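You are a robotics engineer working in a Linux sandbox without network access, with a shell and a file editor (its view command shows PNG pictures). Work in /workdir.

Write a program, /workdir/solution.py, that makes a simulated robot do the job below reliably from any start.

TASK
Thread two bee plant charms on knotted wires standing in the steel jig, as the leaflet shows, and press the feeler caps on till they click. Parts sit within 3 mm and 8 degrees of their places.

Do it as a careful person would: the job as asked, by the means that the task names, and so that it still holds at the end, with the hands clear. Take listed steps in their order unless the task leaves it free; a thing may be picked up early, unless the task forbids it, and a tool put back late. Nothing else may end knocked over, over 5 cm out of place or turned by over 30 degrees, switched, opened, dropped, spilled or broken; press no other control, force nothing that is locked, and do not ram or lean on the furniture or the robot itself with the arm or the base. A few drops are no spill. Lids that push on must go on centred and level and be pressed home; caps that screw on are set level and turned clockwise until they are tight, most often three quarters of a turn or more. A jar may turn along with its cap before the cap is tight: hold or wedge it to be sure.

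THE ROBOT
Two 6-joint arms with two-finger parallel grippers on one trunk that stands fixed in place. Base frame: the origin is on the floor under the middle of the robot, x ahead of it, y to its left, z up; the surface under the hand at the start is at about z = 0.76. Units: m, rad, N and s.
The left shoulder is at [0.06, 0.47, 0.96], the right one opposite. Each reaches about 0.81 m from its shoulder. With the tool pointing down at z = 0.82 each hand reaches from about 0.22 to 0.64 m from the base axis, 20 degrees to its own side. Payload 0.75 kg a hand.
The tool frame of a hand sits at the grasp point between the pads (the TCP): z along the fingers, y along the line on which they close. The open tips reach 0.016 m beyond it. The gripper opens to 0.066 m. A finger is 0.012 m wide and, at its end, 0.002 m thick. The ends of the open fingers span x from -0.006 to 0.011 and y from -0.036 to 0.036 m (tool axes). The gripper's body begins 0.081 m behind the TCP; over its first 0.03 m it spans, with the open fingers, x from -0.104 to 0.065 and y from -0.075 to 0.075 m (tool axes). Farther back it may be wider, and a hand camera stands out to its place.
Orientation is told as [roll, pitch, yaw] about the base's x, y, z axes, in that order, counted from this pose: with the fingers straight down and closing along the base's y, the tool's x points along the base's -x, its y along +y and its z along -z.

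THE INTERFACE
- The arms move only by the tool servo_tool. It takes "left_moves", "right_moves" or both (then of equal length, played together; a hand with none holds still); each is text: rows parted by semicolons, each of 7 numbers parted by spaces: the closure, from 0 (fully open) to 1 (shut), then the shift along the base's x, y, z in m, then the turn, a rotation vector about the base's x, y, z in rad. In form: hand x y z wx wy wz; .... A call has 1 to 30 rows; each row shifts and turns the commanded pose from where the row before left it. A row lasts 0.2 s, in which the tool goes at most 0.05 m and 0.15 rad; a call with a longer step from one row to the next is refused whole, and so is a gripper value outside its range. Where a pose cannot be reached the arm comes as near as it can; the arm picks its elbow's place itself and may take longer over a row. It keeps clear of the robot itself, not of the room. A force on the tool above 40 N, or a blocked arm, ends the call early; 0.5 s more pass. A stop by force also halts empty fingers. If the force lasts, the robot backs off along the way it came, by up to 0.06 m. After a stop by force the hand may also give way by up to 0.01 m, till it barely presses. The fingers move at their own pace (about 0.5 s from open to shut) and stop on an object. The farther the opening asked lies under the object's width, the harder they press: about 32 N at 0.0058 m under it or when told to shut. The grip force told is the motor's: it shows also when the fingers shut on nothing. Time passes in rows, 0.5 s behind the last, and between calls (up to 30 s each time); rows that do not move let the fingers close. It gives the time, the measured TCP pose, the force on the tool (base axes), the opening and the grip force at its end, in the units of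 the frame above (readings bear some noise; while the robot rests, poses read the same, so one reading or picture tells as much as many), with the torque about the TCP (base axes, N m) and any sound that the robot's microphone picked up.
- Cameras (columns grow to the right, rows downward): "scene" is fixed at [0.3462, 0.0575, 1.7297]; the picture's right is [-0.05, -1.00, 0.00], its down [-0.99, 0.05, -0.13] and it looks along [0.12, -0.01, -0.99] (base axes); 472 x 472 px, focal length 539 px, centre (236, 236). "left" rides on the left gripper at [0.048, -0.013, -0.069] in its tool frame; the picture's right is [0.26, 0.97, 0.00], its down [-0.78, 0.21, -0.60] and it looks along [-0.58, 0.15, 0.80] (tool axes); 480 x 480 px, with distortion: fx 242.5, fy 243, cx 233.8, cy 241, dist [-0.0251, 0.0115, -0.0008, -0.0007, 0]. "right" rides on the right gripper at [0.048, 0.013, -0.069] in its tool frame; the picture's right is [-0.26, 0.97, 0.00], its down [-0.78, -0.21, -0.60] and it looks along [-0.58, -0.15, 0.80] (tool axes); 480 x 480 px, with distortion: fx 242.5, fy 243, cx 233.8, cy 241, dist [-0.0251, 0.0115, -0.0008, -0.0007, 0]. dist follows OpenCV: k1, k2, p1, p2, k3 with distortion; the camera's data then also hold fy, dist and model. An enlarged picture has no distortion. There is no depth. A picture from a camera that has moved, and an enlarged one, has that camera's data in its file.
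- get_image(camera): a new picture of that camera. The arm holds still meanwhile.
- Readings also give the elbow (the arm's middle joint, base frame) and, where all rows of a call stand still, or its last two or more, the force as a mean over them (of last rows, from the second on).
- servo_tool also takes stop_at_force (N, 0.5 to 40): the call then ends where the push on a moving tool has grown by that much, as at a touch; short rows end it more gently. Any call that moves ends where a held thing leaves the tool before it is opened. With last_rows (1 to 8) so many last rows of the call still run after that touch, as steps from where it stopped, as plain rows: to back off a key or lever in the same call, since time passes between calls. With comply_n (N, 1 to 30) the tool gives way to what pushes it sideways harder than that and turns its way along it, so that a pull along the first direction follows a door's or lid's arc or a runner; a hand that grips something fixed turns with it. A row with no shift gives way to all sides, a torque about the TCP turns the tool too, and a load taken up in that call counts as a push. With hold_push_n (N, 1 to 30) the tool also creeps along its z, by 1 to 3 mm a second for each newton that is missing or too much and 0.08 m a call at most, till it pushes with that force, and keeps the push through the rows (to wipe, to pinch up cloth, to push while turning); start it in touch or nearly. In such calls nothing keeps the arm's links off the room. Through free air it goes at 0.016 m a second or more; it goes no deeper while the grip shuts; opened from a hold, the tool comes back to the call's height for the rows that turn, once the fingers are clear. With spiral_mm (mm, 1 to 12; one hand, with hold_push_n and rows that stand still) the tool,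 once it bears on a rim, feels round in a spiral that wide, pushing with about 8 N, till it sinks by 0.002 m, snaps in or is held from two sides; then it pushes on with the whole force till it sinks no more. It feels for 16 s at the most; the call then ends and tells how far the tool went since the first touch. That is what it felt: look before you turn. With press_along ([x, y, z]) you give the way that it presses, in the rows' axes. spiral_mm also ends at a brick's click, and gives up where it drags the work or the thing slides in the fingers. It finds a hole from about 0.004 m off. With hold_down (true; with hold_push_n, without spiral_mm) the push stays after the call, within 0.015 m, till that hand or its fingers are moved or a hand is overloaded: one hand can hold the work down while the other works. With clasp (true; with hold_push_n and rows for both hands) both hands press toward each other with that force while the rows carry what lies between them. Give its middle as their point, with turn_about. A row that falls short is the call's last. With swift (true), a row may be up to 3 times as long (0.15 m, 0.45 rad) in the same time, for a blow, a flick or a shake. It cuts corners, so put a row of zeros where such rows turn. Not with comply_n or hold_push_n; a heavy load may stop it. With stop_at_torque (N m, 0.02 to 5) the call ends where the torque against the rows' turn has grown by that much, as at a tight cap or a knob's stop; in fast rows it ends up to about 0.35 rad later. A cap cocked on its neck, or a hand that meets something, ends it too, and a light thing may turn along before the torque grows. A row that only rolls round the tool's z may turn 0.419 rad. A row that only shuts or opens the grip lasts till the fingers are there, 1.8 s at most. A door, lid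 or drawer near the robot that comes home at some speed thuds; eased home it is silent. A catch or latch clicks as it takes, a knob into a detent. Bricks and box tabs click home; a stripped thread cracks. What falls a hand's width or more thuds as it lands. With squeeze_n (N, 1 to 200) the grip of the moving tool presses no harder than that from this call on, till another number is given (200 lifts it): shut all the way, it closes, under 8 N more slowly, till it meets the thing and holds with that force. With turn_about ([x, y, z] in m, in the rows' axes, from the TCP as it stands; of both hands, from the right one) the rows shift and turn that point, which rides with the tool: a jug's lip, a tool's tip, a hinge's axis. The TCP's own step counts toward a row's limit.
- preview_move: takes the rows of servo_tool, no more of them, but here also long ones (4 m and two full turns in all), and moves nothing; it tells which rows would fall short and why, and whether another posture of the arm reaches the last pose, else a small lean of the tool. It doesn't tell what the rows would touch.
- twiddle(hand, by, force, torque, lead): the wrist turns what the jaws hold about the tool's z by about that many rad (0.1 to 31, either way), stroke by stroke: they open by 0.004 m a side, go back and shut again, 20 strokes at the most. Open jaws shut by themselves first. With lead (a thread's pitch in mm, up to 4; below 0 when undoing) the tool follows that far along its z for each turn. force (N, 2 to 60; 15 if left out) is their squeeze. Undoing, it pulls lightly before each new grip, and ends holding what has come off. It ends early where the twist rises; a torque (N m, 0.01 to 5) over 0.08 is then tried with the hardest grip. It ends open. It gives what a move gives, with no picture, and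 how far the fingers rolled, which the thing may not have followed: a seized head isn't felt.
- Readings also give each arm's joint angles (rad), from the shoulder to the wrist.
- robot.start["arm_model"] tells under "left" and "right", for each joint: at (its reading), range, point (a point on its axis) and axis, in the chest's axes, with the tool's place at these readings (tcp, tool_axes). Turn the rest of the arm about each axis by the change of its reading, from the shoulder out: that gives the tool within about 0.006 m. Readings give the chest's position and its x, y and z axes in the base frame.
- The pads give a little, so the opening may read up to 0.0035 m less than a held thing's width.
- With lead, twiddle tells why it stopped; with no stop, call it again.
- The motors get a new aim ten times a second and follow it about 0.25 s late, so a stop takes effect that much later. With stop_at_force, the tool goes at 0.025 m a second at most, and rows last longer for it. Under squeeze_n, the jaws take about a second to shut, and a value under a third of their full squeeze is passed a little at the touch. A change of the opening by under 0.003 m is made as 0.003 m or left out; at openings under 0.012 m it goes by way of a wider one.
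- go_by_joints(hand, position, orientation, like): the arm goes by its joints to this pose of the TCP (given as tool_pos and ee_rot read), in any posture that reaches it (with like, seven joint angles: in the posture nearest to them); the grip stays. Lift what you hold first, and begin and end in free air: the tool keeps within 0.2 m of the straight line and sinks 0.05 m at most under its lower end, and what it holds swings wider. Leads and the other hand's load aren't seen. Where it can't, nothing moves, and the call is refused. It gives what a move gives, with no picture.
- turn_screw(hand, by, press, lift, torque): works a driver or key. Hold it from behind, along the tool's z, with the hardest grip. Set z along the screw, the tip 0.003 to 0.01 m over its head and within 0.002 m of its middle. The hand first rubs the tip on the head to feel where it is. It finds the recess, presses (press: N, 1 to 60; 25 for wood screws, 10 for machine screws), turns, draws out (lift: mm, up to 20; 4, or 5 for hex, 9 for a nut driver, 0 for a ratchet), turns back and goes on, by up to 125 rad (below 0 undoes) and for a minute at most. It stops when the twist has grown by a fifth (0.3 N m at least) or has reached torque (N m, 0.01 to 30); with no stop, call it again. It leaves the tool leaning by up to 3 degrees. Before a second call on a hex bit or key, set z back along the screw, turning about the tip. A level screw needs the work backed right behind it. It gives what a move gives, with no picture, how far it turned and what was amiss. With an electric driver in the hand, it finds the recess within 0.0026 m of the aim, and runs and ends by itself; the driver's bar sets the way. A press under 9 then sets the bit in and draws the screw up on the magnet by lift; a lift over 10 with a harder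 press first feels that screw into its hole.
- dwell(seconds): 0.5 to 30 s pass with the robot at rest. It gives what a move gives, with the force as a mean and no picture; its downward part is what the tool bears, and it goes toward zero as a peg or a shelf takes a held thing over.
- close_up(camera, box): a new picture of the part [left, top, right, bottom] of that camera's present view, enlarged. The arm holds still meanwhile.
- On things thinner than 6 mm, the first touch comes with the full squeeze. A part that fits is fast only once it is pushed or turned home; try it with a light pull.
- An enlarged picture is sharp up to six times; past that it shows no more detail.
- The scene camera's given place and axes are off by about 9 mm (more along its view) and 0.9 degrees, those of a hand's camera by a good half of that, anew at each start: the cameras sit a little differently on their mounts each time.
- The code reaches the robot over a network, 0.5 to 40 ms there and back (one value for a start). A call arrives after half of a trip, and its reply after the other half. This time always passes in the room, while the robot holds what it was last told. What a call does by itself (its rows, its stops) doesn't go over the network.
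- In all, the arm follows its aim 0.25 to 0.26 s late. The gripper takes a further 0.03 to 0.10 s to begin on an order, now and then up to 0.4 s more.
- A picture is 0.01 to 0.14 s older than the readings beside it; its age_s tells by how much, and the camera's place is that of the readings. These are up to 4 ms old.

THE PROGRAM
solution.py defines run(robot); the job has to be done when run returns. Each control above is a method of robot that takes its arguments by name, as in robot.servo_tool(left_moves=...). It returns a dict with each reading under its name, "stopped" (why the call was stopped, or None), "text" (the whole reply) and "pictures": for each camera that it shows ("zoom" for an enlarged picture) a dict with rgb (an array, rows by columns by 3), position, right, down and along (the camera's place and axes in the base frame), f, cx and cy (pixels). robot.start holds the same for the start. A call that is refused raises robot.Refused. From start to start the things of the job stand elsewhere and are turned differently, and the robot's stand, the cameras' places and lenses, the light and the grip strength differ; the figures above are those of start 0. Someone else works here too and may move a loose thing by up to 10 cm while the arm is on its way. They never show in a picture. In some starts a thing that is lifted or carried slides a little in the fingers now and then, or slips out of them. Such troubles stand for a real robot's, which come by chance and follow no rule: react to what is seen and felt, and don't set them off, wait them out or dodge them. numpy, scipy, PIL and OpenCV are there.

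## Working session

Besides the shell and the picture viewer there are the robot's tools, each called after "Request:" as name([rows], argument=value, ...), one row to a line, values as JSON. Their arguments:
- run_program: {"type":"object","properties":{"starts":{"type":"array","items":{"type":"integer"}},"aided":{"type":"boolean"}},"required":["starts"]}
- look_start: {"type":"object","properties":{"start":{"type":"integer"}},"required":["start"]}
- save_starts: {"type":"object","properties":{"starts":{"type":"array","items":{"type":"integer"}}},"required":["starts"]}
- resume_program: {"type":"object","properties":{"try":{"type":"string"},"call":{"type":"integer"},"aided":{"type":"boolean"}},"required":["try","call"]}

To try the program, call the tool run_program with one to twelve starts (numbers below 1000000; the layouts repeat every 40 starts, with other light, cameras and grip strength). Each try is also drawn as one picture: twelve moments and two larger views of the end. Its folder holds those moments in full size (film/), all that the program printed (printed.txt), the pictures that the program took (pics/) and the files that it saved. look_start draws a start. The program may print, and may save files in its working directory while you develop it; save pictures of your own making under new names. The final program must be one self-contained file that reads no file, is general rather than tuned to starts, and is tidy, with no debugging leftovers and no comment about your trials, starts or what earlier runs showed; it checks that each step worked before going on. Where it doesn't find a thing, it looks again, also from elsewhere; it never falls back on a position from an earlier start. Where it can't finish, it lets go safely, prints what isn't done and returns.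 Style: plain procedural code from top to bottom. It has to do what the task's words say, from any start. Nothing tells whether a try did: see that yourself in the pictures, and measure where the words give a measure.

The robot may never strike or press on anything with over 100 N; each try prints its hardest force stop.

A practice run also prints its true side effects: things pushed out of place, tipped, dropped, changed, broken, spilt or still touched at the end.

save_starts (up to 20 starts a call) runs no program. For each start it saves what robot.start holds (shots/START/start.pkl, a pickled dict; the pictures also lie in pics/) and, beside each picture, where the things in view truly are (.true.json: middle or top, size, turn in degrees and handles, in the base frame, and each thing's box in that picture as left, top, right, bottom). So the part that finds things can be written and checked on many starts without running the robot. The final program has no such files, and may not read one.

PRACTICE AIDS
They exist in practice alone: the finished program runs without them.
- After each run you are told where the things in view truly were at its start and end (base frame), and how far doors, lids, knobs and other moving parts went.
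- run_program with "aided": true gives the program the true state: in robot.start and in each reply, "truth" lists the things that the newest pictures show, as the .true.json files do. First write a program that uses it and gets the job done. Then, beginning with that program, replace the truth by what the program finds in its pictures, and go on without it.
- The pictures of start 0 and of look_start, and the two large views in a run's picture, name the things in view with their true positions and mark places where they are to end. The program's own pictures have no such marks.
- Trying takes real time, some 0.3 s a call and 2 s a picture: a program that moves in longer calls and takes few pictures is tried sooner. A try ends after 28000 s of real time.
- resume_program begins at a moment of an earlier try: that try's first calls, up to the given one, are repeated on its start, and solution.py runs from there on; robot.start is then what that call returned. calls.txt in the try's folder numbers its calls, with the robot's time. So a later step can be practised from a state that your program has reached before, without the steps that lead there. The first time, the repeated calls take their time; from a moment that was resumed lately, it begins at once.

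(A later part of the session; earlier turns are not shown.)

```bash
cd /workdir; cat src/10_base.py
```

```text
"""Threads two bee charms on the wires of the jig and presses their caps on.

Lengths are in mm, angles in rad unless a name or comment says degrees. The world frame
lies on the table under the middle of the pin board: x away from the robot, y along the
board, z up. Poses are 4 x 4 matrices.
"""
import cv2
import numpy as np
from scipy.spatial import ConvexHull
from scipy.spatial.transform import Rotation

HANDS = ("left", "right")
SIDE = {"left": 1, "right": -1}
OTHER = {"left": "right", "right": "left"}
UP = np.array([0.0, 0.0, 1.0])
RNG = np.random.default_rng(0)

# What is known of the robot and the bench; run() fills it.
STATE = {}
ARM = {}


# ---------------------------------------------------------------- geometry

def unit(v):
    v = np.asarray(v, float)
    return v / (np.linalg.norm(v, axis=-1, keepdims=True) + 1e-12)


def length(v):
    return np.linalg.norm(v, axis=-1)


def frame(rotation=np.eye(3), place=(0, 0, 0)):
    rotation, place = np.asarray(rotation, float), np.asarray(place, float)
    pose = np.zeros(np.broadcast_shapes(rotation.shape[:-2], place.shape[:-1]) + (4, 4))
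    pose[..., :3, :3], pose[..., :3, 3], pose[..., 3, 3] = rotation, place, 1
    return pose


def shift(place):
    return frame(np.eye(3), place)


def spin(axis, angle):
    """Turn about the x, y or z axis (0, 1, 2)."""
    angle = np.asarray(angle, float)
    pose = np.tile(np.eye(4), angle.shape + (1, 1))
    a, b = (axis + 1) % 3, (axis + 2) % 3
    pose[..., a, a] = pose[..., b, b] = np.cos(angle)
    pose[..., b, a], pose[..., a, b] = np.sin(angle), -np.sin(angle)
    return pose


def inverse(pose):
    back = np.swapaxes(pose[..., :3, :3], -1, -2)
    return frame(back, -(back @ pose[..., :3, 3:])[..., 0])


def carry(pose, points):
    """Points given in a pose's frame, in the frame around it."""
    points = np.asarray(points, float)
    if points.ndim == 1:
        return pose[..., :3, :3] @ points + pose[..., :3, 3]
    return points @ np.swapaxes(pose[..., :3, :3], -1, -2) + pose[..., None, :3, 3]


def nudged(pose, twist):
    """The pose turned about its own origin by twist[:3] and shifted by twist[3:]."""
    return frame(Rotation.from_rotvec(twist[:3]).as_matrix() @ pose[:3, :3], pose[:3, 3] + twist[3:])


def twist_between(start, end):
    turn = Rotation.from_matrix(end[:3, :3] @ start[:3, :3].T).as_rotvec()
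    return np.r_[turn, end[:3, 3] - start[:3, 3]]


def yaw_of(pose):
    return np.arctan2(pose[..., 1, 0], pose[..., 0, 0])


def pointing(place, heading, lean, roll=0):
    """Tool pose with the fingers leaning from straight down toward a heading (degrees)."""
    heading, lean, roll = np.radians(heading), np.radians(lean), np.radians(roll)
    return shift(place) @ spin(2, heading) @ spin(1, np.pi - lean) @ spin(2, roll)


# ---------------------------------------------------------------- kinematics

SHOULDER = np.array([60.0, 470.0, 960.0])
UPPER_ARM = np.array([59.55, 0.0, 300.0])
FOREARM, WRIST = 300.0, 199.8
# The elbow stays bent and the wrist keeps to one side of its straight position.
JOINT_LOW = np.array([-3.0, -1.7, 0.45, -2.95, 0.3, -2.95])
JOINT_HIGH = np.array([3.0, 1.17, 2.9, 2.95, 2.1, 2.95])
# Half the play of each joint: how far its aim can run ahead before friction lets it follow.
PLAY = np.array([2.4, 14.5, 7.5, 2.8, 3.6, 3.0]) * 1e-3
TREMOR = np.array([0.9, 1.3, 2.2, 1.6, 1.3, 2.0]) * 1e-3  # the scatter of the motors' aims
STIFFNESS = np.array([200.0, 260.0, 280.0, 70.0, 125.0, 70.0]) * 1e3  # N mm for each rad


def links(hand, joints):
    """Poses of the elbow, the wrist and the tool in the robot's base frame, by the drawing."""
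    q, side = np.moveaxis(np.asarray(joints, float), -1, 0), SIDE[hand]
    elbow = shift(SHOULDER * [1, side, 1]) @ spin(2, -side * q[0]) @ spin(1, q[1]) @ shift(UPPER_ARM) @ spin(1, q[2])
    wrist = elbow @ shift(FOREARM * UP) @ spin(2, -side * q[3]) @ spin(1, q[4])
    return elbow, wrist, wrist @ spin(2, -side * q[5]) @ shift(WRIST * UP)


def solve_joints(hand, tool):
    """The inverse of links(); NaN where the wrist is out of reach."""
    side, upper = SIDE[hand], length(UPPER_ARM)
    wrist = carry(tool, -WRIST * UP) - SHOULDER * [1, side, 1]
    heading = np.arctan2(wrist[..., 1], wrist[..., 0])
    cosine = (length(wrist) ** 2 - upper ** 2 - FOREARM ** 2) / (2 * upper * FOREARM)
    bend = np.arccos(np.where(np.abs(cosine) < 1, cosine, np.nan))
    crank = np.arctan2(UPPER_ARM[0], UPPER_ARM[2])
    lift = (np.arctan2(length(wrist[..., :2]), wrist[..., 2]) - crank
            - np.arctan2(FOREARM * np.sin(bend), upper + FOREARM * cosine))
    m = spin(1, -lift - bend - crank) @ spin(2, -heading) @ tool
    return np.stack([-side * heading, lift, bend + crank, -side * np.arctan2(m[..., 1, 2], m[..., 0, 2]),
                     np.arccos(np.clip(m[..., 2, 2], -1, 1)), -side * np.arctan2(m[..., 2, 1], -m[..., 2, 0])], -1)


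def jacobian(hand, joints):
    """Turn and shift of the tool (rows) for each joint (columns), in the base frame."""
    tools = links(hand, joints + np.vstack([np.zeros(6), np.eye(6) * 1e-6]))[2]
    return np.array([twist_between(tools[0], moved) for moved in tools[1:]]).T / 1e-6


def tool_pose(hand, joints=None):
    """Where the tool truly is in the world at these joint readings (default: now)."""
    arm = ARM[hand]
    return arm["base"] @ links(hand, (arm["joints"] if joints is None else joints) + arm["offsets"])[2]


def shoulder_of(hand):
    return carry(ARM[hand]["base"], SHOULDER * [1, SIDE[hand], 1])


def joints_for(hand, tool, beyond=0.0):
    """Joint readings that put the tool at a world pose; NaN where there are none in range, or a little beyond it."""
    joints = solve_joints(hand, inverse(ARM[hand]["base"]) @ tool) - ARM[hand]["offsets"]
    return np.where(((joints > JOINT_LOW - beyond) & (joints < JOINT_HIGH + beyond)).all(-1, keepdims=True), joints, np.nan)


def sag(hand, joints):
    """How far each joint hangs beyond its aim under the arm's weight, and its play there."""
    wrist = links(hand, joints)[1][..., :2, 3] - SHOULDER[:2] * [1, SIDE[hand]]
    load = length(wrist)[..., None] / 510 * np.eye(6)[1] + (1 - np.eye(6)[1])
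    return np.array([0, 19.0, 9.0, 0, 0, 0]) * 1e-3 * load, ARM[hand]["play"] * load


# ---------------------------------------------------------------- moving the arms

def take_readings(reply):
    """Merges the joint and tool readings of a reply, and notes sounds and whether a held part is gone."""
    STATE["reply"] = reply
    STATE["heard"] += str(reply.get("heard", ""))
    for hand in HANDS:
        arm = ARM[hand]
        joints = np.delete(np.array(reply[hand + "_joint angles"], float), 2)
        read = frame(Rotation.from_euler("xyz", reply[hand + "_ee_rot"]).as_matrix(),
                     np.array(reply[hand + "_tool_pos"]) * 1e3) @ spin(1, np.pi)
        weight = np.repeat([0.53 / 0.8, 0.53e-3 / 0.12], 3)
        rows = np.vstack([jacobian(hand, joints) * weight[:, None], np.eye(6)])
        gap = twist_between(links(hand, joints)[2], read) * weight
        arm["joints"] = joints + np.linalg.lstsq(rows, np.r_[gap, np.zeros(6)], rcond=None)[0]
        arm["opening"] = reply[hand + "_opening"] * 1e3
        if arm["held"] and arm["opening"] < arm["held"]["width"] - 2.5:
            log("LOST", arm["held"]["kind"], arm["opening"])  #DEV
            forget(arm["held"])
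            arm["held"] = None
        if arm["held"]:
            arm["held"]["pose"] = tool_pose(hand) @ arm["held"]["grip"]


def all_but(thing):
    return [other for other in STATE["things"] if other is not thing]


def forget(thing):
    STATE["things"] = all_but(thing)


def settle_aim(hand):
    """After a long move the motors' aims are known only to lie within the joints' play."""
    arm = ARM[hand]
    hang, play = sag(hand, arm["joints"])
    rest = arm["joints"] - hang
    arm["aim"] = rest + np.clip(arm.get("aim", rest) - rest, -play, play)
    arm["unsure"][:, 0, 0], arm["unsure"][:, 0, 1], arm["unsure"][:, 1, 0] = (0.5 * play + 1e-3) ** 2, 0, 0


def learn_play(hand, moved):
    """A joint that has just moved trails its aim by its play: a Kalman step for the aim and the play."""
    arm = ARM[hand]
    hang, play = sag(hand, arm["joints"])
    slack = arm["aim"] + hang - arm["joints"]
    way = np.where(np.abs(moved) > 1.3e-3, np.sign(moved), np.sign(slack) * (np.abs(slack) > play))
    arm["unsure"][:, 0, 0] += 0.7e-3 ** 2
    for joint in np.flatnonzero(way):
        row = np.array([1, -way[joint] * play[joint] / arm["play"][joint]])
        spread, surprise = arm["unsure"][joint] @ row, way[joint] * play[joint] - slack[joint]
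        variance = row @ spread + TREMOR[joint] ** 2
        gain = spread / variance / (1 + (surprise ** 2 / variance / 7) ** 2)
        arm["aim"][joint] += gain[0] * surprise
        arm["play"][joint] = np.clip(arm["play"][joint] + gain[1] * surprise, 0.6 * PLAY[joint], 1.7 * PLAY[joint])
        arm["unsure"][joint] -= np.outer(gain, spread)


def send_rows(hand, twists, **options):
    """Plays up to 30 rows of turns and shifts (base frame). False if the robot stopped them."""
    text = ";".join("%.4f %.6f %.6f %.6f %.6f %.6f %.6f" % (ARM[hand]["closure"], *row[3:] / 1e3, *row[:3]) for row in twists)
    reply = STATE["robot"].servo_tool(**{hand + "_moves": text}, **options)
    take_readings(reply)
    if reply["stopped"]:
        ARM[hand]["aim"] = ARM[hand]["joints"].copy()
        settle_aim(hand)
    TRACE.append((hand, np.array(twists).sum(0), ARM[hand]["aim"].copy(), ARM[hand]["joints"], reply["clock"], reply["stopped"], np.r_[reply[hand + "_force"], reply[hand + "_torque"]], ARM[hand]["opening"], reply[hand + "_finger_force"]))  #DEV
    note(hand, reply)  #DEV
    return not reply["stopped"]


def send_aims(hand, aims):
    """Takes the motors' aims through these joint angles, one row for each."""
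    tools = links(hand, np.vstack([ARM[hand]["aim"], aims]))[2]
    rows = [twist_between(a, b) for a, b in zip(tools, tools[1:])]
    parts = [int(max(length(row[3:]) / 48, length(row[:3]) / 0.145)) + 1 for row in rows]
    ARM[hand]["aim"] = np.array(aims[-1])
    return send_rows(hand, ([row / n for row, n in zip(rows, parts) for _ in range(n)] + [np.zeros(6)])[:30])


def relax(hand):
    """Takes the aims back to where the arm is, so that it no longer presses on anything."""
    rest = ARM[hand]["joints"] - sag(hand, ARM[hand]["joints"])[0]
    send_aims(hand, np.linspace(ARM[hand]["aim"], rest, int(np.abs(rest - ARM[hand]["aim"]).max() / 0.02) + 2)[1:])
    settle_aim(hand)


def follow(hand, corners, pace=30.0):
    """Runs along straight lines in joint space, aiming past sag and play. Pace is in mm a row."""
    arm, path = ARM[hand], [ARM[hand]["joints"]]
    for corner in corners:
        tools = links(hand, np.linspace(path[-1], corner, 9))[2]
        steps = np.array([twist_between(a, b) for a, b in zip(tools, tools[1:])])
        count = 8 * max(length(steps[:, :3]).max() / 0.1, length(steps[:, 3:]).max() / pace,
                        np.abs(corner - path[-1]).max() / 8 / 0.15)
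        path += list(np.linspace(path[-1], corner, int(np.ceil(count)) + 1)[1:])
    path = np.array(path)
    hang, play = sag(hand, path[1:])
    aims = path[1:] - hang + play * np.tanh(np.diff(path, axis=0) / 5e-4)
    for first in range(0, len(aims), 24):
        wanted = path[:first + 25][-1]
        done = send_aims(hand, aims[first:first + 24]) and np.abs(arm["joints"] - wanted).max() < 0.06
        if not done and pushed(hand, 7):
            relax(hand)
        settle_aim(hand)
        if not done:
            log("fell short", hand, arm["joints"], wanted, STATE["reply"]["text"][:300])  #DEV
            return False
    return True


def pushed(hand, by=5.0):
    """Whether the force on the tool is more than the joints' friction explains, which is mostly level."""
    return length(np.multiply(STATE["reply"][hand + "_force"], [0.4, 0.4, 1])) > by


def tip_slopes(hand, tip):
    """Where a tool point is in the world, and how far it goes for each joint's turn."""
    places = carry(tool_pose(hand, ARM[hand]["joints"] + np.vstack([np.zeros(6), np.eye(6) * 1e-6])), tip)
    return places[0], (places[1:] - places[0]) / 1e-6


def step_to(hand, tip, goal, heading):
    """One pure shift of the aim that brings a tool point on along a heading, toward a world goal.

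    Turns are taken in coarse jumps, so fine moves only shift. The shift is chosen by trying many
    against the joints' play and the scatter of the motors' aims.
    """
    arm, before = ARM[hand], ARM[hand]["joints"]
    hang, play = sag(hand, before)
    per_shift = arm["base"][:3, :3] @ np.linalg.inv(jacobian(hand, arm["aim"]))[:, 3:].T
    place, per_joint = tip_slopes(hand, tip)
    scatter = RNG.normal(0, 0.5, (12, 1, 3)) @ per_shift + RNG.normal(0, 1, (12, 1, 6)) * np.sqrt(arm["unsure"][:, 0, 0])
    slacks = arm["aim"] + hang - before + np.vstack([scatter, -scatter])
    best, least = goal - place, 0.8 * (goal - place) @ heading
    for spread, count in ((4.0, 500), (1.5, 200), (0.6, 150), (0.25, 80)):
        shifts = best + np.vstack([np.zeros(3), RNG.normal(0, spread, (count, 3))])
        shifts += np.outer(np.maximum(least - shifts @ heading, 0), heading)
        ahead = slacks + shifts @ per_shift
        miss = (ahead - np.clip(ahead, -play, play)) @ per_joint + place - goal
        cost = (miss ** 2).sum(-1) - 0.5 * miss[..., 2] ** 2 - 0.4 * (miss @ heading) ** 2
        best = shifts[(cost.mean(0) + 0.002 * length(shifts) ** 2).argmin()]
    best = best @ arm["base"][:3, :3]
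    aim = solve_joints(hand, shift(best) @ links(hand, arm["aim"])[2])
    if np.isnan(aim).any():
        return False
    arm["aim"], count = aim, int(length(best) / 5) + 1
    done = send_rows(hand, [np.r_[0, 0, 0, best / count]] * count + [np.zeros(6)])
    if not pushed(hand, 4):
        learn_play(hand, arm["joints"] - before)
    return done


def glide(hand, tip, goal, stride=4.0, within=1.0, heading=None):
    """Brings a tool point to a world goal in small steps that never turn back. False if it is held up.

    It comes along the given heading, or else straight from where it is.
    """
    heading = unit(goal - carry(tool_pose(hand), tip) if heading is None else heading)
    for _ in range(int(length(goal - carry(tool_pose(hand), tip)) / stride) + 14):
        left = (goal - carry(tool_pose(hand), tip)) @ heading
        log("    glide", carry(tool_pose(hand), tip) - goal + left * heading, round(left, 1), STATE["reply"][hand + "_force"])  #DEV
        if left < within:
            return True
        ahead = goal - heading * (left - left / np.ceil(left / stride))
        if not step_to(hand, tip, ahead, heading) or pushed(hand):
            break
    return (goal - carry(tool_pose(hand), tip)) @ heading < within


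def set_fingers(hand, opening, squeeze=200):
    ARM[hand]["closure"] = float(np.clip(1 - opening / 66, 0, 1))
    send_rows(hand, [np.zeros(6)] * 2, squeeze_n=squeeze)
```

```bash
cd /workdir; grep -n -i -E "glide|stand|lean|aside|reseat" runs/031_start20/log.txt | cut -c1-260 | head -120
```

```text
4:2404.7 v4 LEAN 0 [ 3.59 -1.4   0.  ] 3.86 [-0.11  0.1  -0.05 -0.13 -0.04 -0.03  0.2  -0.02] [ 12.    32.65 134.16] yaw 2.4 tilt 1.3
6:2404.7 v4 LEAN 1 [-2.78  0.36  0.  ] 2.81 [-0.34 -0.11 -0.14 -0.21 -0.28 -0.14  0.02  0.05] [  5.51 -35.59 134.17] yaw -179.2 tilt 1.3
9:2445.7 v8 LEAN 0 [ 3.35 -1.33  0.  ] 3.61 [ 0.02  0.04  0.05 -0.12 -0.05 -0.    0.1   0.01] [ 12.25  32.61 134.22] yaw 2.3 tilt 2.0
11:2445.7 v8 LEAN 1 [-2.57  0.9   0.  ] 2.72 [-0.14  0.13  0.04 -0.25 -0.06 -0.2   0.09 -0.03] [  6.16 -35.16 134.34] yaw -179.4 tilt 1.1
14:2482.3 v12 LEAN 0 [ 3.47 -1.11  0.  ] 3.64 [-0.12 -0.12 -0.08 -0.06 -0.19 -0.06 -0.01 -0.08] [ 11.55  33.16 134.44] yaw 2.8 tilt 2.1
16:2482.3 v12 LEAN 1 [-2.    0.41  0.  ] 2.04 [-0.16 -0.41 -0.14 -0.34 -0.28 -0.37  0.23 -0.04] [  5.88 -35.32 134.63] yaw -178.9 tilt 2.4
18:2490.8 v12 reseat cap stands 3.6 mm aside 0.6041280902327244
21:2502.0 v13     glide [ 2.84 -0.07  0.  ] 31.1 [0.6, -1.3, 2.6]
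22:2503.0 v13     glide [-0.06  1.44  0.  ] 27.0 [0.7, -0.6, 1.6]
23:2503.9 v13     glide [0.1  1.42 0.  ] 24.2 [-0.3, -1.1, 1.6]
24:2504.8 v13     glide [0.74 1.16 0.  ] 17.1 [-3.5, 2.7, 2.0]
25:2505.7 v13     glide [1.05 1.16 0.  ] 12.6 [-2.6, 1.6, 2.1]
26:2506.6 v13     glide [0.72 1.15 0.  ] 10.0 [-1.4, 0.7, 1.0]
27:2507.6 v13     glide [-0.1   0.22  0.  ] 8.0 [-3.6, 0.8, 2.4]
28:2508.5 v13     glide [-0.44  0.18  0.  ] 3.6 [-3.6, 3.0, 2.2]
29:2509.4 v13     glide [-0.74  0.45 -0.  ] -0.5 [-3.3, 2.7, 1.9]
31:2509.4 v14     glide [-1.    0.42  0.  ] 8.7 [-3.3, 2.7, 1.9]
32:2510.5 v14     glide [-0.66 -0.04  0.  ] 5.1 [-3.9, 2.5, 1.2]
33:2511.5 v14     glide [-1.09 -0.98  0.  ] 3.0 [-2.7, 1.8, 1.8]
34:2512.4 v14     glide [-0.58  0.36  0.  ] 0.9 [-4.1, 2.3, 2.7]
35:2513.3 v14     glide [-0.47  0.35 -0.  ] -2.0 [-3.2, 1.3, 1.3]
37:2513.3 v14     glide [-0.47  0.35 -0.  ] 17.0 [-3.2, 1.3, 1.3]
38:2514.2 v14     glide [ 0.24 -0.23 -0.  ] 15.4 [-4.1, 1.5, 1.2]
39:2515.1 v14     glide [ 0.13 -0.22 -0.  ] 15.5 [0.5, 0.4, -0.6]
40:2516.5 v14     glide [ 0.56 -0.6  -0.  ] 12.2 [5.0, -2.8, -3.8]
41:2517.4 v14     glide [-0.68  0.34 -0.  ] 10.3 [4.7, -2.3, -2.4]
42:2518.5 v14     glide [ 0.1  -0.13 -0.  ] 8.3 [-0.4, -0.2, -3.1]
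43:2519.4 v14     glide [ 0.3 -0.3 -0. ] 6.0 [0.1, -0.1, -2.8]
44:2520.3 v14     glide [ 0.52 -0.5  -0.  ] 3.7 [0.7, 0.6, -2.4]
45:2521.3 v14     glide [ 0.92 -0.7   0.  ] -1.8 [2.6, -1.1, -3.0]
46:2521.3 v14     glide [ 0.92 -0.7   0.  ] 7.8 [2.6, -1.1, -3.0]
47:2522.4 v14     glide [-0.57  0.53  0.  ] 5.5 [5.3, -3.0, -2.6]
48:2523.3 v14     glide [-0.51  0.43  0.  ] 6.0 [1.9, -0.5, -1.4]
49:2524.2 v14     glide [-0.58  0.27  0.  ] 6.7 [0.1, -0.2, -1.0]
50:2525.6 v14     glide [-0.42  0.27  0.  ] 2.2 [-3.2, 2.1, 2.5]
51:2526.5 v14     glide [-0.45  0.14  0.  ] 0.2 [-3.8, 2.3, 2.8]
53:2526.5 v15     glide [-0.39  0.17  0.  ] 9.2 [-3.8, 2.3, 2.8]
54:2527.6 v15     glide [-0.48  0.08  0.  ] 7.9 [-2.5, 0.9, 1.5]
55:2528.5 v15     glide [-0.43  0.05  0.  ] 5.2 [-3.8, 2.1, 1.4]
56:2529.5 v15     glide [-0.33 -0.    0.  ] 4.4 [-1.9, 1.6, 2.0]
57:2530.4 v15     glide [-0.59  0.15  0.  ] 2.6 [-1.9, 0.7, 2.5]
58:2531.3 v15     glide [-0.54  0.1  -0.  ] -1.4 [-4.1, 2.1, 2.0]
69:2534.6 v16     glide [-0.02 -0.06 -0.65] 5.1 [-3.9, 1.5, 2.4]
70:2535.7 v16     glide [-0.04 -0.13 -0.65] 5.1 [1.5, -0.4, 0.2]
71:2536.6 v16     glide [-0.03 -0.1  -0.67] 4.9 [1.7, -1.1, 0.5]
72:2537.5 v16     glide [-0.02 -0.05 -0.55] 4.9 [1.9, 0.3, 0.0]
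73:2538.4 v16     glide [-0.01 -0.05 -0.74] 4.9 [2.5, -2.5, 1.7]
74:2539.4 v16     glide [ 0.02  0.06 -0.76] 4.5 [2.5, -1.1, 1.6]
75:2540.3 v16     glide [-0.16 -0.5  -0.74] 4.3 [1.6, -0.1, 2.3]
76:2541.2 v16     glide [-0.01 -0.02 -0.7 ] 3.7 [4.2, -2.5, 3.8]
80:2544.2 v16     glide [-0. -0. -0.] 14.0 [2.1, -1.3, -1.2]
81:2545.1 v16     glide [-0.04  0.18 -0.01] 14.9 [4.0, -0.6, -1.7]
82:2546.1 v16     glide [ 0.03  0.12 -0.01] 16.1 [0.3, -0.2, -0.1]
83:2547.0 v16     glide [-0.09  0.05  0.  ] 16.5 [1.9, 0.2, -1.7]
84:2547.9 v16     glide [-0.04  0.11 -0.  ] 16.4 [2.3, -1.6, -3.7]
85:2548.8 v16     glide [-0.08 -0.04  0.01] 16.1 [2.6, -1.8, -3.2]
86:2549.7 v16     glide [ 0.03 -0.02 -0.  ] 16.0 [1.4, -0.1, -2.5]
87:2550.7 v16     glide [ 0.17 -0.5   0.01] 12.2 [1.0, -0.6, -3.0]
88:2551.6 v16     glide [ 0.21 -1.04  0.04] 9.6 [1.2, 0.0, -2.1]
89:2552.5 v16     glide [ 0.1  -1.64  0.09] 5.5 [2.9, -1.8, -2.9]
90:2553.4 v16     glide [-1.51 -0.89  0.18] 1.8 [4.9, -3.5, -3.1]
96:2609.6 v26 LEAN 1 [-3.06  0.8   0.  ] 3.16 [-0.52  0.17  0.45 -0.25 -0.26  0.02 -0.01  0.07] [  5.93 -35.23 134.08] yaw -178.9 tilt 0.5
98:2609.6 v26 LEAN 0 [ 3.13 -1.13  0.  ] 3.33 [-0.07  0.2   0.3  -0.17 -0.01  0.16  0.17  0.16] [ 12.04  32.84 134.18] yaw -2.1 tilt 2.3
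100:2621.0 v26 reseat cap stands 3.2 mm aside 0.5408163265308146
103:2632.2 v27     glide [-0.85 -0.47  0.  ] 28.0 [-1.3, -0.8, 1.4]
104:2633.1 v27     glide [-1.38 -0.55  0.  ] 23.5 [-3.4, -1.1, 2.5]
105:2634.1 v27     glide [0.93 0.31 0.  ] 20.6 [-3.2, -1.7, 2.0]
106:2635.2 v27     glide [0.41 0.22 0.  ] 18.3 [0.4, -0.1, 1.6]
107:2636.1 v27     glide [0.25 0.18 0.  ] 13.6 [-0.7, -0.2, 1.7]
108:2637.0 v27     glide [ 0.08 -0.21  0.  ] 10.9 [-1.2, 0.2, 1.7]
109:2637.9 v27     glide [-0.28 -0.22  0.  ] 6.4 [-3.2, -0.5, 1.6]
110:2638.8 v27     glide [-0.52 -0.26  0.  ] 3.8 [-3.5, -1.9, 1.1]
111:2639.8 v27     glide [1.15 0.25 0.  ] 0.5 [-2.8, -0.5, 1.9]
113:2639.8 v28     glide [1.08 0.2  0.  ] 9.7 [-2.8, -0.5, 1.9]
114:2640.9 v28     glide [0.77 0.07 0.  ] 7.8 [-0.7, -0.8, 1.4]
115:2641.8 v28     glide [0.32 0.11 0.  ] 4.7 [0.1, 0.3, 1.7]
116:2642.7 v28     glide [0.1  0.13 0.  ] 3.4 [-0.2, -0.6, 2.4]
117:2643.7 v28     glide [-0.02 -0.21  0.  ] 2.2 [0.0, -0.3, 2.0]
118:2644.6 v28     glide [-0.2  -0.39 -0.  ] -1.0 [-0.8, -1.0, 2.1]
129:2645.7 v29     glide [ 0.09  0.33 -0.21] 4.4 [0.9, 0.5, -0.5]
130:2647.8 v29     glide [ 0.16  0.61 -0.43] 3.8 [-2.9, -1.5, 1.7]
131:2648.7 v29     glide [0.18 0.67 0.17] 3.3 [-3.1, -1.5, 1.9]
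132:2649.7 v29     glide [0.13 0.51 0.07] 3.0 [-2.3, -0.6, 0.8]
133:2650.6 v29     glide [0.1  0.38 0.49] 2.5 [-2.6, 0.7, -0.5]
134:2651.5 v29     glide [0.13 0.48 1.21] 1.6 [-2.1, 0.3, 0.7]
135:2652.4 v29     glide [0.08 0.31 1.11] 1.5 [-0.2, 1.2, -1.9]
136:2653.3 v29     glide [-0.04 -0.14  1.02] 1.3 [0.0, 1.0, -1.7]
137:2654.7 v29     glide [ 0.12  0.47 -0.5 ] 0.8 [-3.3, -1.4, 3.1]
138:2655.8 v29     glide [ 0.03  0.1  -0.58] 0.1 [-2.0, -0.1, -1.0]
142:2656.7 v29     glide [ 0.  0. -0.] 14.0 [-0.4, -1.2, -0.9]
143:2657.8 v29     glide [ 3.17 -4.03 -2.04] 10.5 [3.7, 1.6, -3.5]
144:2658.8 v29     glide [ 2.24 -2.39 -0.47] 6.7 [4.0, 1.9, -2.6]
145:2659.7 v29     glide [ 1.49 -1.31  0.3 ] 3.1 [4.5, 1.7, -3.1]
146:2660.6 v29     glide [ 1.52 -1.48  0.  ] -0.5 [3.7, 2.9, -2.6]
152:2742.2 v39 LEAN 0 [ 2.81 -0.94  0.  ] 2.96 [ 0.11 -0.07  0.32 -0.13  0.11 -0.01  0.06 -0.1 ] [ 11.58  32.69 134.26] yaw -2.3 tilt 2.1
154:2742.2 v39 LEAN 1 [1.99 1.41 0.  ] 2.43 [-0.11 -0.13  0.48 -0.03  0.   -0.09 -0.11 -0.1 ] [ 10.46 -34.97 134.35] yaw 1.7 tilt 0.3
156:2753.5 v39 reseat cap stands 3.0 mm aside 0.6452372803068557
159:2764.6 v40     glide [ 2.17 -1.45  0.  ] 30.1 [-3.7, 2.7, 1.5]
160:2765.5 v40     glide [ 1.24 -0.48  0.  ] 27.7 [2.4, -0.7, 0.4]
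161:2766.4 v40     glide [-0.3   0.05  0.  ] 25.7 [2.4, -1.2, 0.7]
162:2767.4 v40     glide [-0.39 -0.04  0.  ] 25.6 [-1.0, -0.2, 1.9]
163:2768.3 v40     glide [ 0.22 -0.06  0.  ] 23.8 [1.1, -0.2, 0.6]
164:2769.2 v40     glide [-0.08  0.22  0.  ] 18.8 [-1.4, 1.0, 1.2]
165:2770.1 v40     glide [-0.49  0.23  0.  ] 15.4 [-0.1, 1.4, 1.5]
166:2771.0 v40     glide [-0.22  0.36  0.  ] 11.1 [-1.0, -1.2, 1.3]
167:2772.0 v40     glide [-0.3   0.37  0.  ] 8.3 [-0.9, 0.9, 1.2]
168:2772.9 v40     glide [-0.94  0.27  0.  ] 6.0 [-1.1, 1.7, 0.3]
169:2773.8 v40     glide [-1.25  0.43  0.  ] 3.1 [-1.7, 1.1, 2.2]
170:2774.7 v40     glide [-1.05  0.19 -0.  ] -1.9 [-4.0, 2.2, 1.4]
172:2774.7 v41     glide [-0.87  0.32  0.  ] 7.3 [-4.0, 2.2, 1.4]
173:2775.8 v41     glide [ 0.23 -0.18  0.  ] 5.5 [-3.8, 2.6, 2.0]
174:2776.8 v41     glide [ 0.19 -0.32  0.  ] 3.3 [-2.7, 2.4, 1.3]
175:2777.7 v41     glide [ 0.2 -0.2  0. ] 1.3 [-3.4, 2.3, 2.3]
176:2778.6 v41     glide [ 0.22 -0.27  0.  ] 0.5 [-3.7, 2.7, 1.2]
187:2781.8 v42     glide [-0.2  -0.58 -0.44] 4.5 [4.3, -3.5, -3.7]
188:2783.1 v42     glide [-0.13 -0.4   0.13] 4.1 [1.9, -1.8, -0.6]
189:2784.0 v42     glide [ 0.02  0.05 -0.58] 3.8 [2.6, -1.2, -0.8]
190:2784.9 v42     glide [ 0.07  0.21 -0.59] 3.3 [2.3, -1.3, 0.7]
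191:2785.9 v42     glide [ 0.12  0.36 -0.51] 3.3 [1.7, -1.6, 2.1]
192:2786.8 v42     glide [ 0.06  0.17 -0.51] 3.3 [1.8, -0.9, 1.1]
```

```bash
cd /workdir; awk '/reseat cap/{print} /regripped/{p=1} p{print} /home/{p=0}' runs/031_start20/log.txt | cut -c1-200; cat src/50_handle.py
```

```text
2490.8 v12 reseat cap stands 3.6 mm aside 0.6041280902327244
2532.4 v16   regripped [ 12.04  32.67 134.8 ] yaw 5.1 tilt 3.2 [ 12.27  32.82 134.86]
2534.6 v16     glide [-0.02 -0.06 -0.65] 5.1 [-3.9, 1.5, 2.4]
2535.7 v16     glide [-0.04 -0.13 -0.65] 5.1 [1.5, -0.4, 0.2]
2536.6 v16     glide [-0.03 -0.1  -0.67] 4.9 [1.7, -1.1, 0.5]
2537.5 v16     glide [-0.02 -0.05 -0.55] 4.9 [1.9, 0.3, 0.0]
2538.4 v16     glide [-0.01 -0.05 -0.74] 4.9 [2.5, -2.5, 1.7]
2539.4 v16     glide [ 0.02  0.06 -0.76] 4.5 [2.5, -1.1, 1.6]
2540.3 v16     glide [-0.16 -0.5  -0.74] 4.3 [1.6, -0.1, 2.3]
2541.2 v16     glide [-0.01 -0.02 -0.7 ] 3.7 [4.2, -2.5, 3.8]
2542.1 v16   stood [-1.97  0.61 -0.13] [-0.95  0.3  -0.  ]
2542.1 v16   home [ 10.3   33.43 134.74] yaw 0.3 tilt 2.4 [2.9, -1.8, 5.9]
2621.0 v26 reseat cap stands 3.2 mm aside 0.5408163265308146
2645.7 v29   regripped [  6.54 -35.24 134.19] yaw 179.8 tilt 1.5 [  6.03 -35.45 134.  ]
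2645.7 v29     glide [ 0.09  0.33 -0.21] 4.4 [0.9, 0.5, -0.5]
2647.8 v29     glide [ 0.16  0.61 -0.43] 3.8 [-2.9, -1.5, 1.7]
2648.7 v29     glide [0.18 0.67 0.17] 3.3 [-3.1, -1.5, 1.9]
2649.7 v29     glide [0.13 0.51 0.07] 3.0 [-2.3, -0.6, 0.8]
2650.6 v29     glide [0.1  0.38 0.49] 2.5 [-2.6, 0.7, -0.5]
2651.5 v29     glide [0.13 0.48 1.21] 1.6 [-2.1, 0.3, 0.7]
2652.4 v29     glide [0.08 0.31 1.11] 1.5 [-0.2, 1.2, -1.9]
2653.3 v29     glide [-0.04 -0.14  1.02] 1.3 [0.0, 1.0, -1.7]
2654.7 v29     glide [ 0.12  0.47 -0.5 ] 0.8 [-3.3, -1.4, 3.1]
2655.8 v29     glide [ 0.03  0.1  -0.58] 0.1 [-2.0, -0.1, -1.0]
2655.8 v29   stood [ 4.6  -1.09 -0.18] [ 0.97 -0.25 -0.  ]
2655.8 v29   home [ 10.63 -36.54 133.82] yaw -179.5 tilt 0.8 [-2.0, -0.1, -1.0]
2753.5 v39 reseat cap stands 3.0 mm aside 0.6452372803068557
2779.7 v42   regripped [ 11.97  32.96 134.98] yaw -4.0 tilt 1.1 [ 11.95  33.12 134.95]
2781.8 v42     glide [-0.2  -0.58 -0.44] 4.5 [4.3, -3.5, -3.7]
2783.1 v42     glide [-0.13 -0.4   0.13] 4.1 [1.9, -1.8, -0.6]
2784.0 v42     glide [ 0.02  0.05 -0.58] 3.8 [2.6, -1.2, -0.8]
2784.9 v42     glide [ 0.07  0.21 -0.59] 3.3 [2.3, -1.3, 0.7]
2785.9 v42     glide [ 0.12  0.36 -0.51] 3.3 [1.7, -1.6, 2.1]
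2786.8 v42     glide [ 0.06  0.17 -0.51] 3.3 [1.8, -0.9, 1.1]
2787.7 v42     glide [ 0.03  0.09 -0.74] 2.7 [1.2, -0.8, 2.7]
2788.6 v42     glide [ 0.04  0.11 -0.73] 2.4 [3.0, -1.0, 3.2]
2789.6 v42     glide [ 0.09  0.28 -0.83] 2.1 [4.5, -1.8, 4.1]
2790.5 v42     glide [ 0.08  0.24 -0.73] 1.7 [3.3, -2.0, 4.4]
2791.4 v42   stood [-2.99  1.29 -0.21] [-0.95  0.32 -0.  ]
2791.4 v42   home [  8.96  34.41 134.75] yaw 0.3 tilt 1.1 [3.6, -2.0, 6.1]
2880.8 v52 reseat cap stands 2.6 mm aside 0.5408163265308146
2907.1 v55   regripped [ 11.15 -33.8  134.32] yaw 1.1 tilt 1.6 [ 11.04 -34.01 134.43]
2907.1 v55     glide [-0.06  0.07 -0.51] 4.5 [-3.6, -1.1, 2.2]
2909.3 v55     glide [-0.01  0.01 -0.64] 4.6 [1.9, 0.6, 0.1]
2910.4 v55     glide [-0.2   0.24 -0.48] 2.6 [5.2, 2.0, -2.6]
2911.3 v55     glide [-0.28  0.35 -0.45] 2.0 [4.4, 2.2, -3.8]
2912.2 v55     glide [-0.32  0.39 -0.43] 1.5 [4.6, 2.6, -3.9]
2913.2 v55     glide [-0.22  0.28 -0.29] 0.1 [4.5, 2.3, -2.9]
2913.2 v55   stood [-3.48 -2.36  0.11] [-0.78 -0.63 -0.  ]
2913.2 v55   home [  7.56 -36.36 134.54] yaw 0.9 tilt 2.1 [4.5, 2.3, -2.9]
3022.8 v65 reseat cap stands 3.2 mm aside 0.6452372803068557
3048.5 v68   regripped [  8.55  35.87 135.23] yaw -174.5 tilt 0.9 [  8.5   36.69 135.06]
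3050.7 v68     glide [-0.07 -0.02 -0.18] 4.2 [-4.8, 3.4, 1.7]
3051.8 v68     glide [0.32 0.08 1.45] 3.2 [-2.1, 1.9, -1.1]
3052.7 v68     glide [0.47 0.12 1.23] 2.9 [-0.9, 0.6, -0.5]
3053.7 v68     glide [0.83 0.21 0.94] 2.4 [-0.9, 0.4, -1.4]
3054.6 v68     glide [-0.42 -0.11  0.99] 1.3 [-0.6, 1.4, -0.9]
3055.5 v68     glide [-0.46 -0.11  1.2 ] 1.2 [0.4, 0.5, -1.0]
3056.4 v68     glide [-0.78 -0.2   1.55] -0.0 [-1.3, 1.4, -0.9]
3056.4 v68   stood [ 0.42 -4.99  1.95] [ 0.24 -0.97 -0.  ]
3056.4 v68   home [  8.92  31.7  137.02] yaw -179.9 tilt 0.4 [-1.3, 1.4, -0.9]
3142.6 v78 reseat cap stands 2.5 mm aside 0.5408163265308146
3168.2 v81   regripped [ 10.94 -34.77 134.41] yaw 1.2 tilt 1.3 [ 11.01 -34.93 134.39]
3168.2 v81     glide [-0.06  0.16 -0.38] 4.2 [-1.3, -1.1, 0.3]
3170.3 v81     glide [ 0.05 -0.14 -0.33] 4.2 [1.1, -0.1, 0.7]
3171.2 v81     glide [ 0.02 -0.07 -0.56] 2.9 [0.7, 0.8, 2.9]
3172.2 v81     glide [ 0.11 -0.3  -0.58] 2.4 [2.7, 0.7, 4.1]
3173.1 v81     glide [ 0.12 -0.32 -0.6 ] 2.1 [1.4, 1.2, 3.5]
3174.0 v81   stood [-2.07 -1.39 -0.29] [-0.94 -0.35 -0.  ]
3174.0 v81   home [  8.93 -36.32 134.1 ] yaw 0.8 tilt 0.8 [2.6, 0.7, 5.8]
# ---------------------------------------------------------------- taking parts, laying them down and pushing them

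def move_off(hand, way, careful):
    """Shifts the tool along a way, the first part of it in small steps."""
    start = tool_pose(hand)
    if pushed(hand, 4):
        relax(hand)
    glide(hand, PAD, carry(start, PAD) + careful * unit(way), 4, 2, way)
    straight(hand, shift(way) @ start)


def withdraw(hand):
    """Takes the fingers away from what lies between them, along the freest line."""
    tool, steps = tool_pose(hand), np.array([2.0, 4, 7, 10, 14, 19, 25, 32, 42])
    ways = unit(np.vstack([UP, RNG.normal(0, 0.5, (200, 3)) + unit(UP - tool[:3, 2])]))
    joints = joints_for(hand, shift(ways[:, None] * steps[:, None]) @ tool, 0.08)
    room, usable = np.full(joints.shape[:2], -3.0), ~np.isnan(joints[..., 0])
    if usable.any():
        room[usable] = clearance(hand, joints[usable], ARM[hand]["opening"], obstacles(hand, anywhere=0))
    best = (np.exp(-room / 2).sum(1) - 0.2 * ways[:, 2]).argmin()
    log("  withdraw", ways[best], room[best])  #DEV
    move_off(hand, steps[-1] * ways[best], 14)


def let_go(hand, rest):
    """Opens the fingers and withdraws them from a part that then comes to a resting pose."""
    arm, thing = ARM[hand], ARM[hand]["held"]
    if pushed(hand, 3):
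        relax(hand)
    arm["held"] = None
    set_fingers(hand, arm["opening"] + (12 if 14 < arm["opening"] < 30 else 9))
    if thing:
        thing.update(pose=rest, doubt=0)
    withdraw(hand)


def own_view(hand, thing):
    """A picture of a thing at the fingers, from the camera that rides with them."""
    return look(hand, middle_of(thing), span_of(thing), 0.02)


def still_there(hand, thing, reach):
    """Corrects the pose of a thing by the camera of the hand that reaches for it. False if it has moved."""
    fit = refit(thing, [own_view(hand, thing)], reach, 0.03)
    if believed(fit, 8):
        sight = unit(middle_of(thing) - camera_pose(hand)[:3, 3])
        thing["pose"] = shift(sight * ((middle_of(thing) - middle_of(dict(thing, pose=fit["pose"]))) @ sight)) @ fit["pose"]
    return borne_out(fit, 0.48)


def reach_for(hand, thing, grip):
    """Brings the open fingers around a thing. False if it has moved or they don't get there."""
    def tool(height):
        return shift(height * away) @ thing["pose"] @ inverse(grip)

    away = unit((thing["pose"] @ inverse(grip))[:3, 2] * [-1, -1, -0.5]) if thing["kind"] == "wire" else UP
    if not travel(hand, joints_for(hand, tool(lifts_of(thing)[-1]))) or not still_there(hand, thing, 2.5):
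        return False
    straight(hand, tool(lifts_of(thing)[-1] - 15))
    for allowed in (1.4, 1.8, 2.4):
        glide(hand, PAD, carry(tool(9), PAD), 4, 2, -away)
        if not still_there(hand, thing, 1.5):
            return False
        glide(hand, PAD, carry(tool(0), PAD), 3, 0.8, -away)
        miss = carry(inverse(tool_pose(hand)) @ tool(0), PAD) - PAD
        log("  at grip", miss, STATE["reply"][hand + "_force"])  #DEV
        if length(miss) < allowed:
            return True
        if pushed(hand, 4):
            relax(hand)
        glide(hand, PAD, carry(tool(15), PAD), 4, 2, away)
    return False


def grasp(hand, thing, picks, number):
    """Shuts the fingers on a thing with one of the grips that were weighed for it. False if they don't hold it."""
    kind, arm = thing["kind"], ARM[hand]
    grip, opening = picks[hand][1][number], picks[hand][2][number]
    log("grasp", kind, hand, show(thing["pose"]), "width", GRIPS[kind]["width"][number], "open", opening, "cost", picks[hand][0][number].round(1), "tool z", (thing["pose"] @ inverse(grip))[:3, 2], "x", (thing["pose"] @ inverse(grip))[:3, 0])  #DEV
    park(OTHER[hand])
    shape_fingers(hand, opening)
    if reach_for(hand, thing, grip):
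        set_fingers(hand, 0, dict(wings=12, cap=200).get(kind, 15))
        log("  shut", arm["opening"], STATE["reply"][hand + "_finger_force"])  #DEV
        if -4 < arm["opening"] - GRIPS[kind]["width"][number] < 2.5:
            held = inverse(tool_pose(hand)) @ thing["pose"]
            held[1, 3] = grip[1, 3]
            thing.update(grip=held, width=arm["opening"], free=GRIPS[kind]["free"][number])
            arm["held"] = thing
            return True
        set_fingers(hand, opening)
    if length(carry(tool_pose(hand), PAD) - middle_of(thing)) < 60:
        withdraw(hand)
    thing.update(doubt=6, failed=thing.get("failed", []) + [thing["pose"] @ inverse(grip)])
    return False


def take(hand, thing, picks, number):
    """Picks a loose part up. False if it isn't in the hand afterwards."""
    place = thing["pose"]
    if not grasp(hand, thing, picks, number):
        return False
    move_off(hand, lifts_of(thing)[-1] * UP, 28 if thing["kind"] == "wire" else 12)
    if not ARM[hand]["held"]:
        STATE["things"].append(dict(thing, pose=place, doubt=6, failed=thing.get("failed", []) + [tool_pose(hand)]))
    return ARM[hand]["held"] is thing


def regard_as(hand, pose):
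    """Takes the held part to be at a world pose."""
    ARM[hand]["held"].update(pose=pose, grip=inverse(tool_pose(hand)) @ pose)


def hold_out(hand, thing):
    """Holds a part out between the arms: a wire upright, a bead with its mouth toward the other hand."""
    wanted = -UP if thing["kind"] == "wire" else unit([-0.3, -SIDE[hand], 0.3])
    tools = frame(Rotation.from_quat(RNG.normal(size=(3000, 4))).as_matrix(), carry(ARM[hand]["base"], [425, 0, 960])) @ shift(-PAD)
    joints = joints_for(hand, tools)
    cost = 0.3 * effort(hand, joints) + 4 * (tools @ thing["grip"])[:, :3, 2] @ wanted + SIDE[hand] * tools[:, 1, 2]
    joints = joints[np.argsort(cost)[:60]]
    room = clearance(hand, joints, ARM[hand]["opening"], obstacles(hand, [thing]), load_balls(thing["kind"], thing["grip"]))
    return any(travel(hand, goal) for goal in joints[room > 10][:12:3])


def watching_span(thing):
    """How wide a picture has to be to show a held part and the fingers."""
    return max(span_of(thing) + 14, thing["width"] + 45, 56)


def look_across(hand, thing, views, facing):
    """One more picture of a held part from the other hand, from another side than the views so far."""
    elevations = (-20, 35) if thing["kind"] == "wire" else (-30, 75)
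    eyes = [camera_pose(hand)[:3, 3], carry(tool_pose(hand), -100 * UP)] + eyes_of(views)
    return [aligned(view, hand) for view in look_from_elsewhere(OTHER[hand], thing, eyes, elevations, facing, watching_span(thing))]


def study(hand, thing):
    """Finds exactly how a part sits in the fingers, with the cameras of both hands. False if that stays in doubt."""
    kind, views = thing["kind"], []
    if not (park(OTHER[hand]) and hold_out(hand, thing) and ARM[hand]["held"]):
        return False
    for _ in range(2):
        views += look_across(hand, thing, views, -2 * thing["pose"][:3, 2] * (kind != "wire"))
    views.append(own_view(hand, thing))
    if not ARM[hand]["held"]:
        return False
    pivot, fit = tool_pose(hand) @ shift(PAD), refit(thing, views, 3, 0.25)
    for pitch in np.radians([25, -25, 50, -50, 75, -75, 100, -100]):
        if not (believed(fit, 40) and borne_out(fit, 0.5)):
            swung = refit(thing, views, 3, 0.25, pivot @ spin(1, pitch) @ inverse(pivot) @ thing["pose"])
            fit = swung if swung["evidence"] > 1.05 * fit["evidence"] + 2 else fit
    for extra in range(3 if kind == "head" else 0):
        views += look_across(hand, thing, views, -3 * fit["pose"][:3, 0]) if extra else []
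        fit = respun(kind, refine(kind, fit["pose"], views, without=[thing]), views, [thing], (0, np.pi), 12)
        mark(views, kind, fit); log("  respun", show(fit["pose"]), fit["pieces"].round(), round(fit["eyes"]), round(fit["lead"]))  #DEV
        if fit["lead"] > 12:
            break
    log("  studied", show(fit["pose"]), twist_between(thing["grip"], inverse(tool_pose(hand)) @ fit["pose"]) * [57, 57, 57, 1, 1, 1], fit["scores"], round(fit["evidence"]), fit["pieces"].round())  #DEV
    if believed(fit, 40) and ARM[hand]["held"]:
        regard_as(hand, fit["pose"])
    return believed(fit, 40) and len(views) > 1 and ARM[hand]["held"] is thing


def lay_down(hand, hole):
    """Lays the held part on a free spot, turned so that it is easily taken again and threaded at a hole."""
    thing = ARM[hand]["held"]
    plan, turns = plan_relays(thing, hole), spin(2, TURNS[:None if thing["kind"] in ROUND else 1])
    as_held = pointing(np.zeros(3), np.arange(-90, 91, 15), 25) @ thing["grip"]
    as_held[:, :3, 3] = (1 - min(load_balls(thing["kind"], frame(as_held[0, :3, :3])) @ [0, 0, 1, -1])) * UP
    poses = np.vstack([(plan["poses"][:, None] @ turns).reshape(-1, 4, 4), as_held, shift(3 * UP) @ as_held])
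    onward = np.repeat(np.minimum(plan["from_rest"], 20), len(turns), 1)
    onward = np.pad(onward, ((0, 0), (0, 2 * len(as_held))), constant_values=25)
    rests, _, costs = lay_costs(hand, thing, plan["spots"], poses, present_grip(thing), np.where(onward[0] < 25, 0.35, 1)[:, None], 2.7)
    costs = costs + onward[:, rests] + 3 * np.abs((poses[rests] @ inverse(thing["grip"]))[:, 2, 1])
    park(OTHER[hand])
    for choice in np.argsort(costs, None)[:24:3]:
        spot, number = np.unravel_index(choice, costs.shape)
        rest = shift(plan["spots"][spot]) @ poses[rests[number]]
        log("lay down", show(rest), costs[spot, number].round(1))  #DEV
        if np.isfinite(costs[spot, number]) and travel(hand, joints_for(hand, shift(35 * UP) @ rest @ inverse(thing["grip"]))):
            straight(hand, shift(14 * UP) @ rest @ inverse(thing["grip"]))
            glide(hand, thing["grip"][:3, 3], rest[:3, 3] - 0.8 * UP, 3, 0.7, -UP)
            log("  laid", show(thing["pose"]), STATE["reply"][hand + "_force"])  #DEV
            let_go(hand, rest)
            thing.update(doubt=6, failed=[])
            break
    return not ARM[hand]["held"]


def pushed_poses(thing, tools, ways, stroke):
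    """Where strokes of the shut fingers along level ways would leave a part."""
    balls, fingers = SHAPES[thing["kind"]]["balls"], np.array(finger_balls(0))[:42]
    poses, rows = np.tile(thing["pose"], (len(tools), 1, 1)), np.arange(len(tools))
    gyration = np.mean(length(balls[:, :3]) ** 2) + 20
    for step in np.arange(1, stroke + 1):
        centres = carry(poses, balls[:, :3])
        apart = centres[:, :, None] - carry(shift(step * ways) @ tools, fingers[:, :3])[:, None]
        depth = (balls[:, 3:] + fingers[:, 3] - length(apart)).reshape(len(tools), -1)
        touched, finger = np.divmod(depth.argmax(1), len(fingers))
        normal = unit(unit(apart[rows, touched, finger] * [1, 1, 0]) + 0.3 * ways)
        lever = np.cross(centres[rows, touched] - poses[:, :3, 3], normal)[:, 2]
        slide = np.maximum(depth.max(1), 0) / (1 + lever ** 2 / gyration)
        poses = frame(spin(2, slide * lever / gyration)[:, :3, :3] @ poses[:, :3, :3], poses[:, :3, 3] + slide[:, None] * normal)
    return poses


def remoteness(poses):
    """How far parts lie beyond where they are handy: toward the end of the arms' reach, or toward the table's near edge."""
    reach = np.minimum(*[length((poses[..., :3, 3] - shoulder_of(hand))[..., :2]) for hand in HANDS])
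    return np.maximum(reach - 640, 0) + 4 * np.maximum(-120 - (inverse(STATE["table"]) @ poses)[..., 0, 3], 0)


def plan_pushes(hand, thing, others, stroke, count=12000):
    """Random strokes of the shut fingers that would bring a part into the open: cost, tool at the start, way, and its new pose."""
    balls, draw = load_balls(thing["kind"], thing["pose"]), lambda low, high: RNG.uniform(low, high, count)
    floor = MAT_TOP * (np.abs(thing["pose"][:2, 3]) < BOARD).all()
    ways, aims = spin(2, draw(-np.pi, np.pi))[:, :3, 0], balls[RNG.integers(len(balls), size=count)]
    starts = aims[:, :3] - ways * (aims[:, 3] + draw(2, 9))[:, None] + RNG.normal(0, 3, (count, 3))
    starts[:, 2] = floor + draw(1.5, 5)
    tools = pointing(starts, draw(-130, 70) * SIDE[hand], draw(0, 50), draw(-180, 180)) @ shift([-PAD[0], 0, -TIP])
    costs, things = np.zeros(count), surroundings(others)
    for run, lifts, around in ((0, lifts_of(thing), np.vstack([things, thing_boxes(thing)])), (stroke / 2, (0,), things), (stroke, (0, 12, 35), things)):
        usable = np.isfinite(costs)
        costs[usable] += reach_cost(hand, shift(run * ways[usable]) @ tools[usable], np.zeros(usable.sum()), around, lifts) / 2
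    best = np.argsort(costs)[:min(400, np.isfinite(costs).sum())]
    if len(best) == 0:
        return []
    poses = pushed_poses(thing, tools[best], ways[best], stroke)
    walls = np.delete(things, [0, 1][:1 + (floor > 0)], 0)
    before = gaps(balls[:, :3], balls[:, 3], walls, 18)
    room = gaps(carry(poses, SHAPES[thing["kind"]]["balls"][:, :3]), balls[:, 3], walls, 18)
    moved = length(carry(inverse(thing["pose"]) @ poses, SHAPES[thing["kind"]]["balls"][:, :3]) - SHAPES[thing["kind"]]["balls"][:, :3]).mean(1)
    outward = remoteness(poses) - remoteness(thing["pose"])
    usable = (room.min(1) > min(before.min(), 0) - 1.5) & (moved > 3) & (outward < 25)
    costs = costs[best] - 0.4 * (room.mean(1) - before.mean()) - 0.05 * moved + 0.1 * outward
    return [(costs[k], hand, tools[best[k]], ways[best[k]] * stroke, poses[k]) for k in np.argsort(costs) if usable[k]]


def least_pick_cost(thing, others):
    return min(pick_cost(hand, thing, others)[0].min() for hand in HANDS)


def choose_push(thing):
    """The stroke after which, or after a few more like it, a part is most easily taken; None if there is none."""
    def outcome(push):
        poses = [np.linalg.matrix_power(push[4] @ inverse(thing["pose"]), more) @ push[4] for more in range(3)]
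        return push[0] + min(min(least_pick_cost(dict(thing, pose=pose), others), 8) + 1.5 * more for more, pose in enumerate(poses))

    others, unlike = all_but(thing), []
    for push in sorted((push for hand in HANDS for stroke in (12, 24) for push in plan_pushes(hand, thing, others, stroke)), key=lambda push: push[0]):
        if len(unlike) < 16 and all(np.abs((push[4] - other[4])[:3] * [30, 30, 30, 1]).max() > 6 for other in unlike):
            unlike.append(push)
    return min(unlike, key=outcome, default=None)


def push_free(thing):
    """Pushes a part that no grip reaches a little way into the open. False if that can't be done either."""
    push = choose_push(thing)
    if push is None:
        return False
    _, hand, tool, way, pose = push
    log("push", thing["kind"], hand, show(thing["pose"]), "->", show(pose), "from", carry(tool, PAD), "way", way, "tool z", tool[:3, 2], "y", tool[:3, 1], round(push[0], 1))  #DEV
    park(OTHER[hand])
    shape_fingers(hand, 0, 15)
    grip, tip = inverse(tool) @ thing["pose"], np.array([PAD[0], 0, TIP])
    if reach_for(hand, thing, grip):
        glide(hand, tip, carry(thing["pose"] @ inverse(grip), tip) + way, 3, 1.5, way)
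        log("  pushed to", carry(tool_pose(hand), tip), STATE["reply"][hand + "_force"])  #DEV
        thing["pose"] = pose
    withdraw(hand)
    thing["doubt"] = 10
    return True
```

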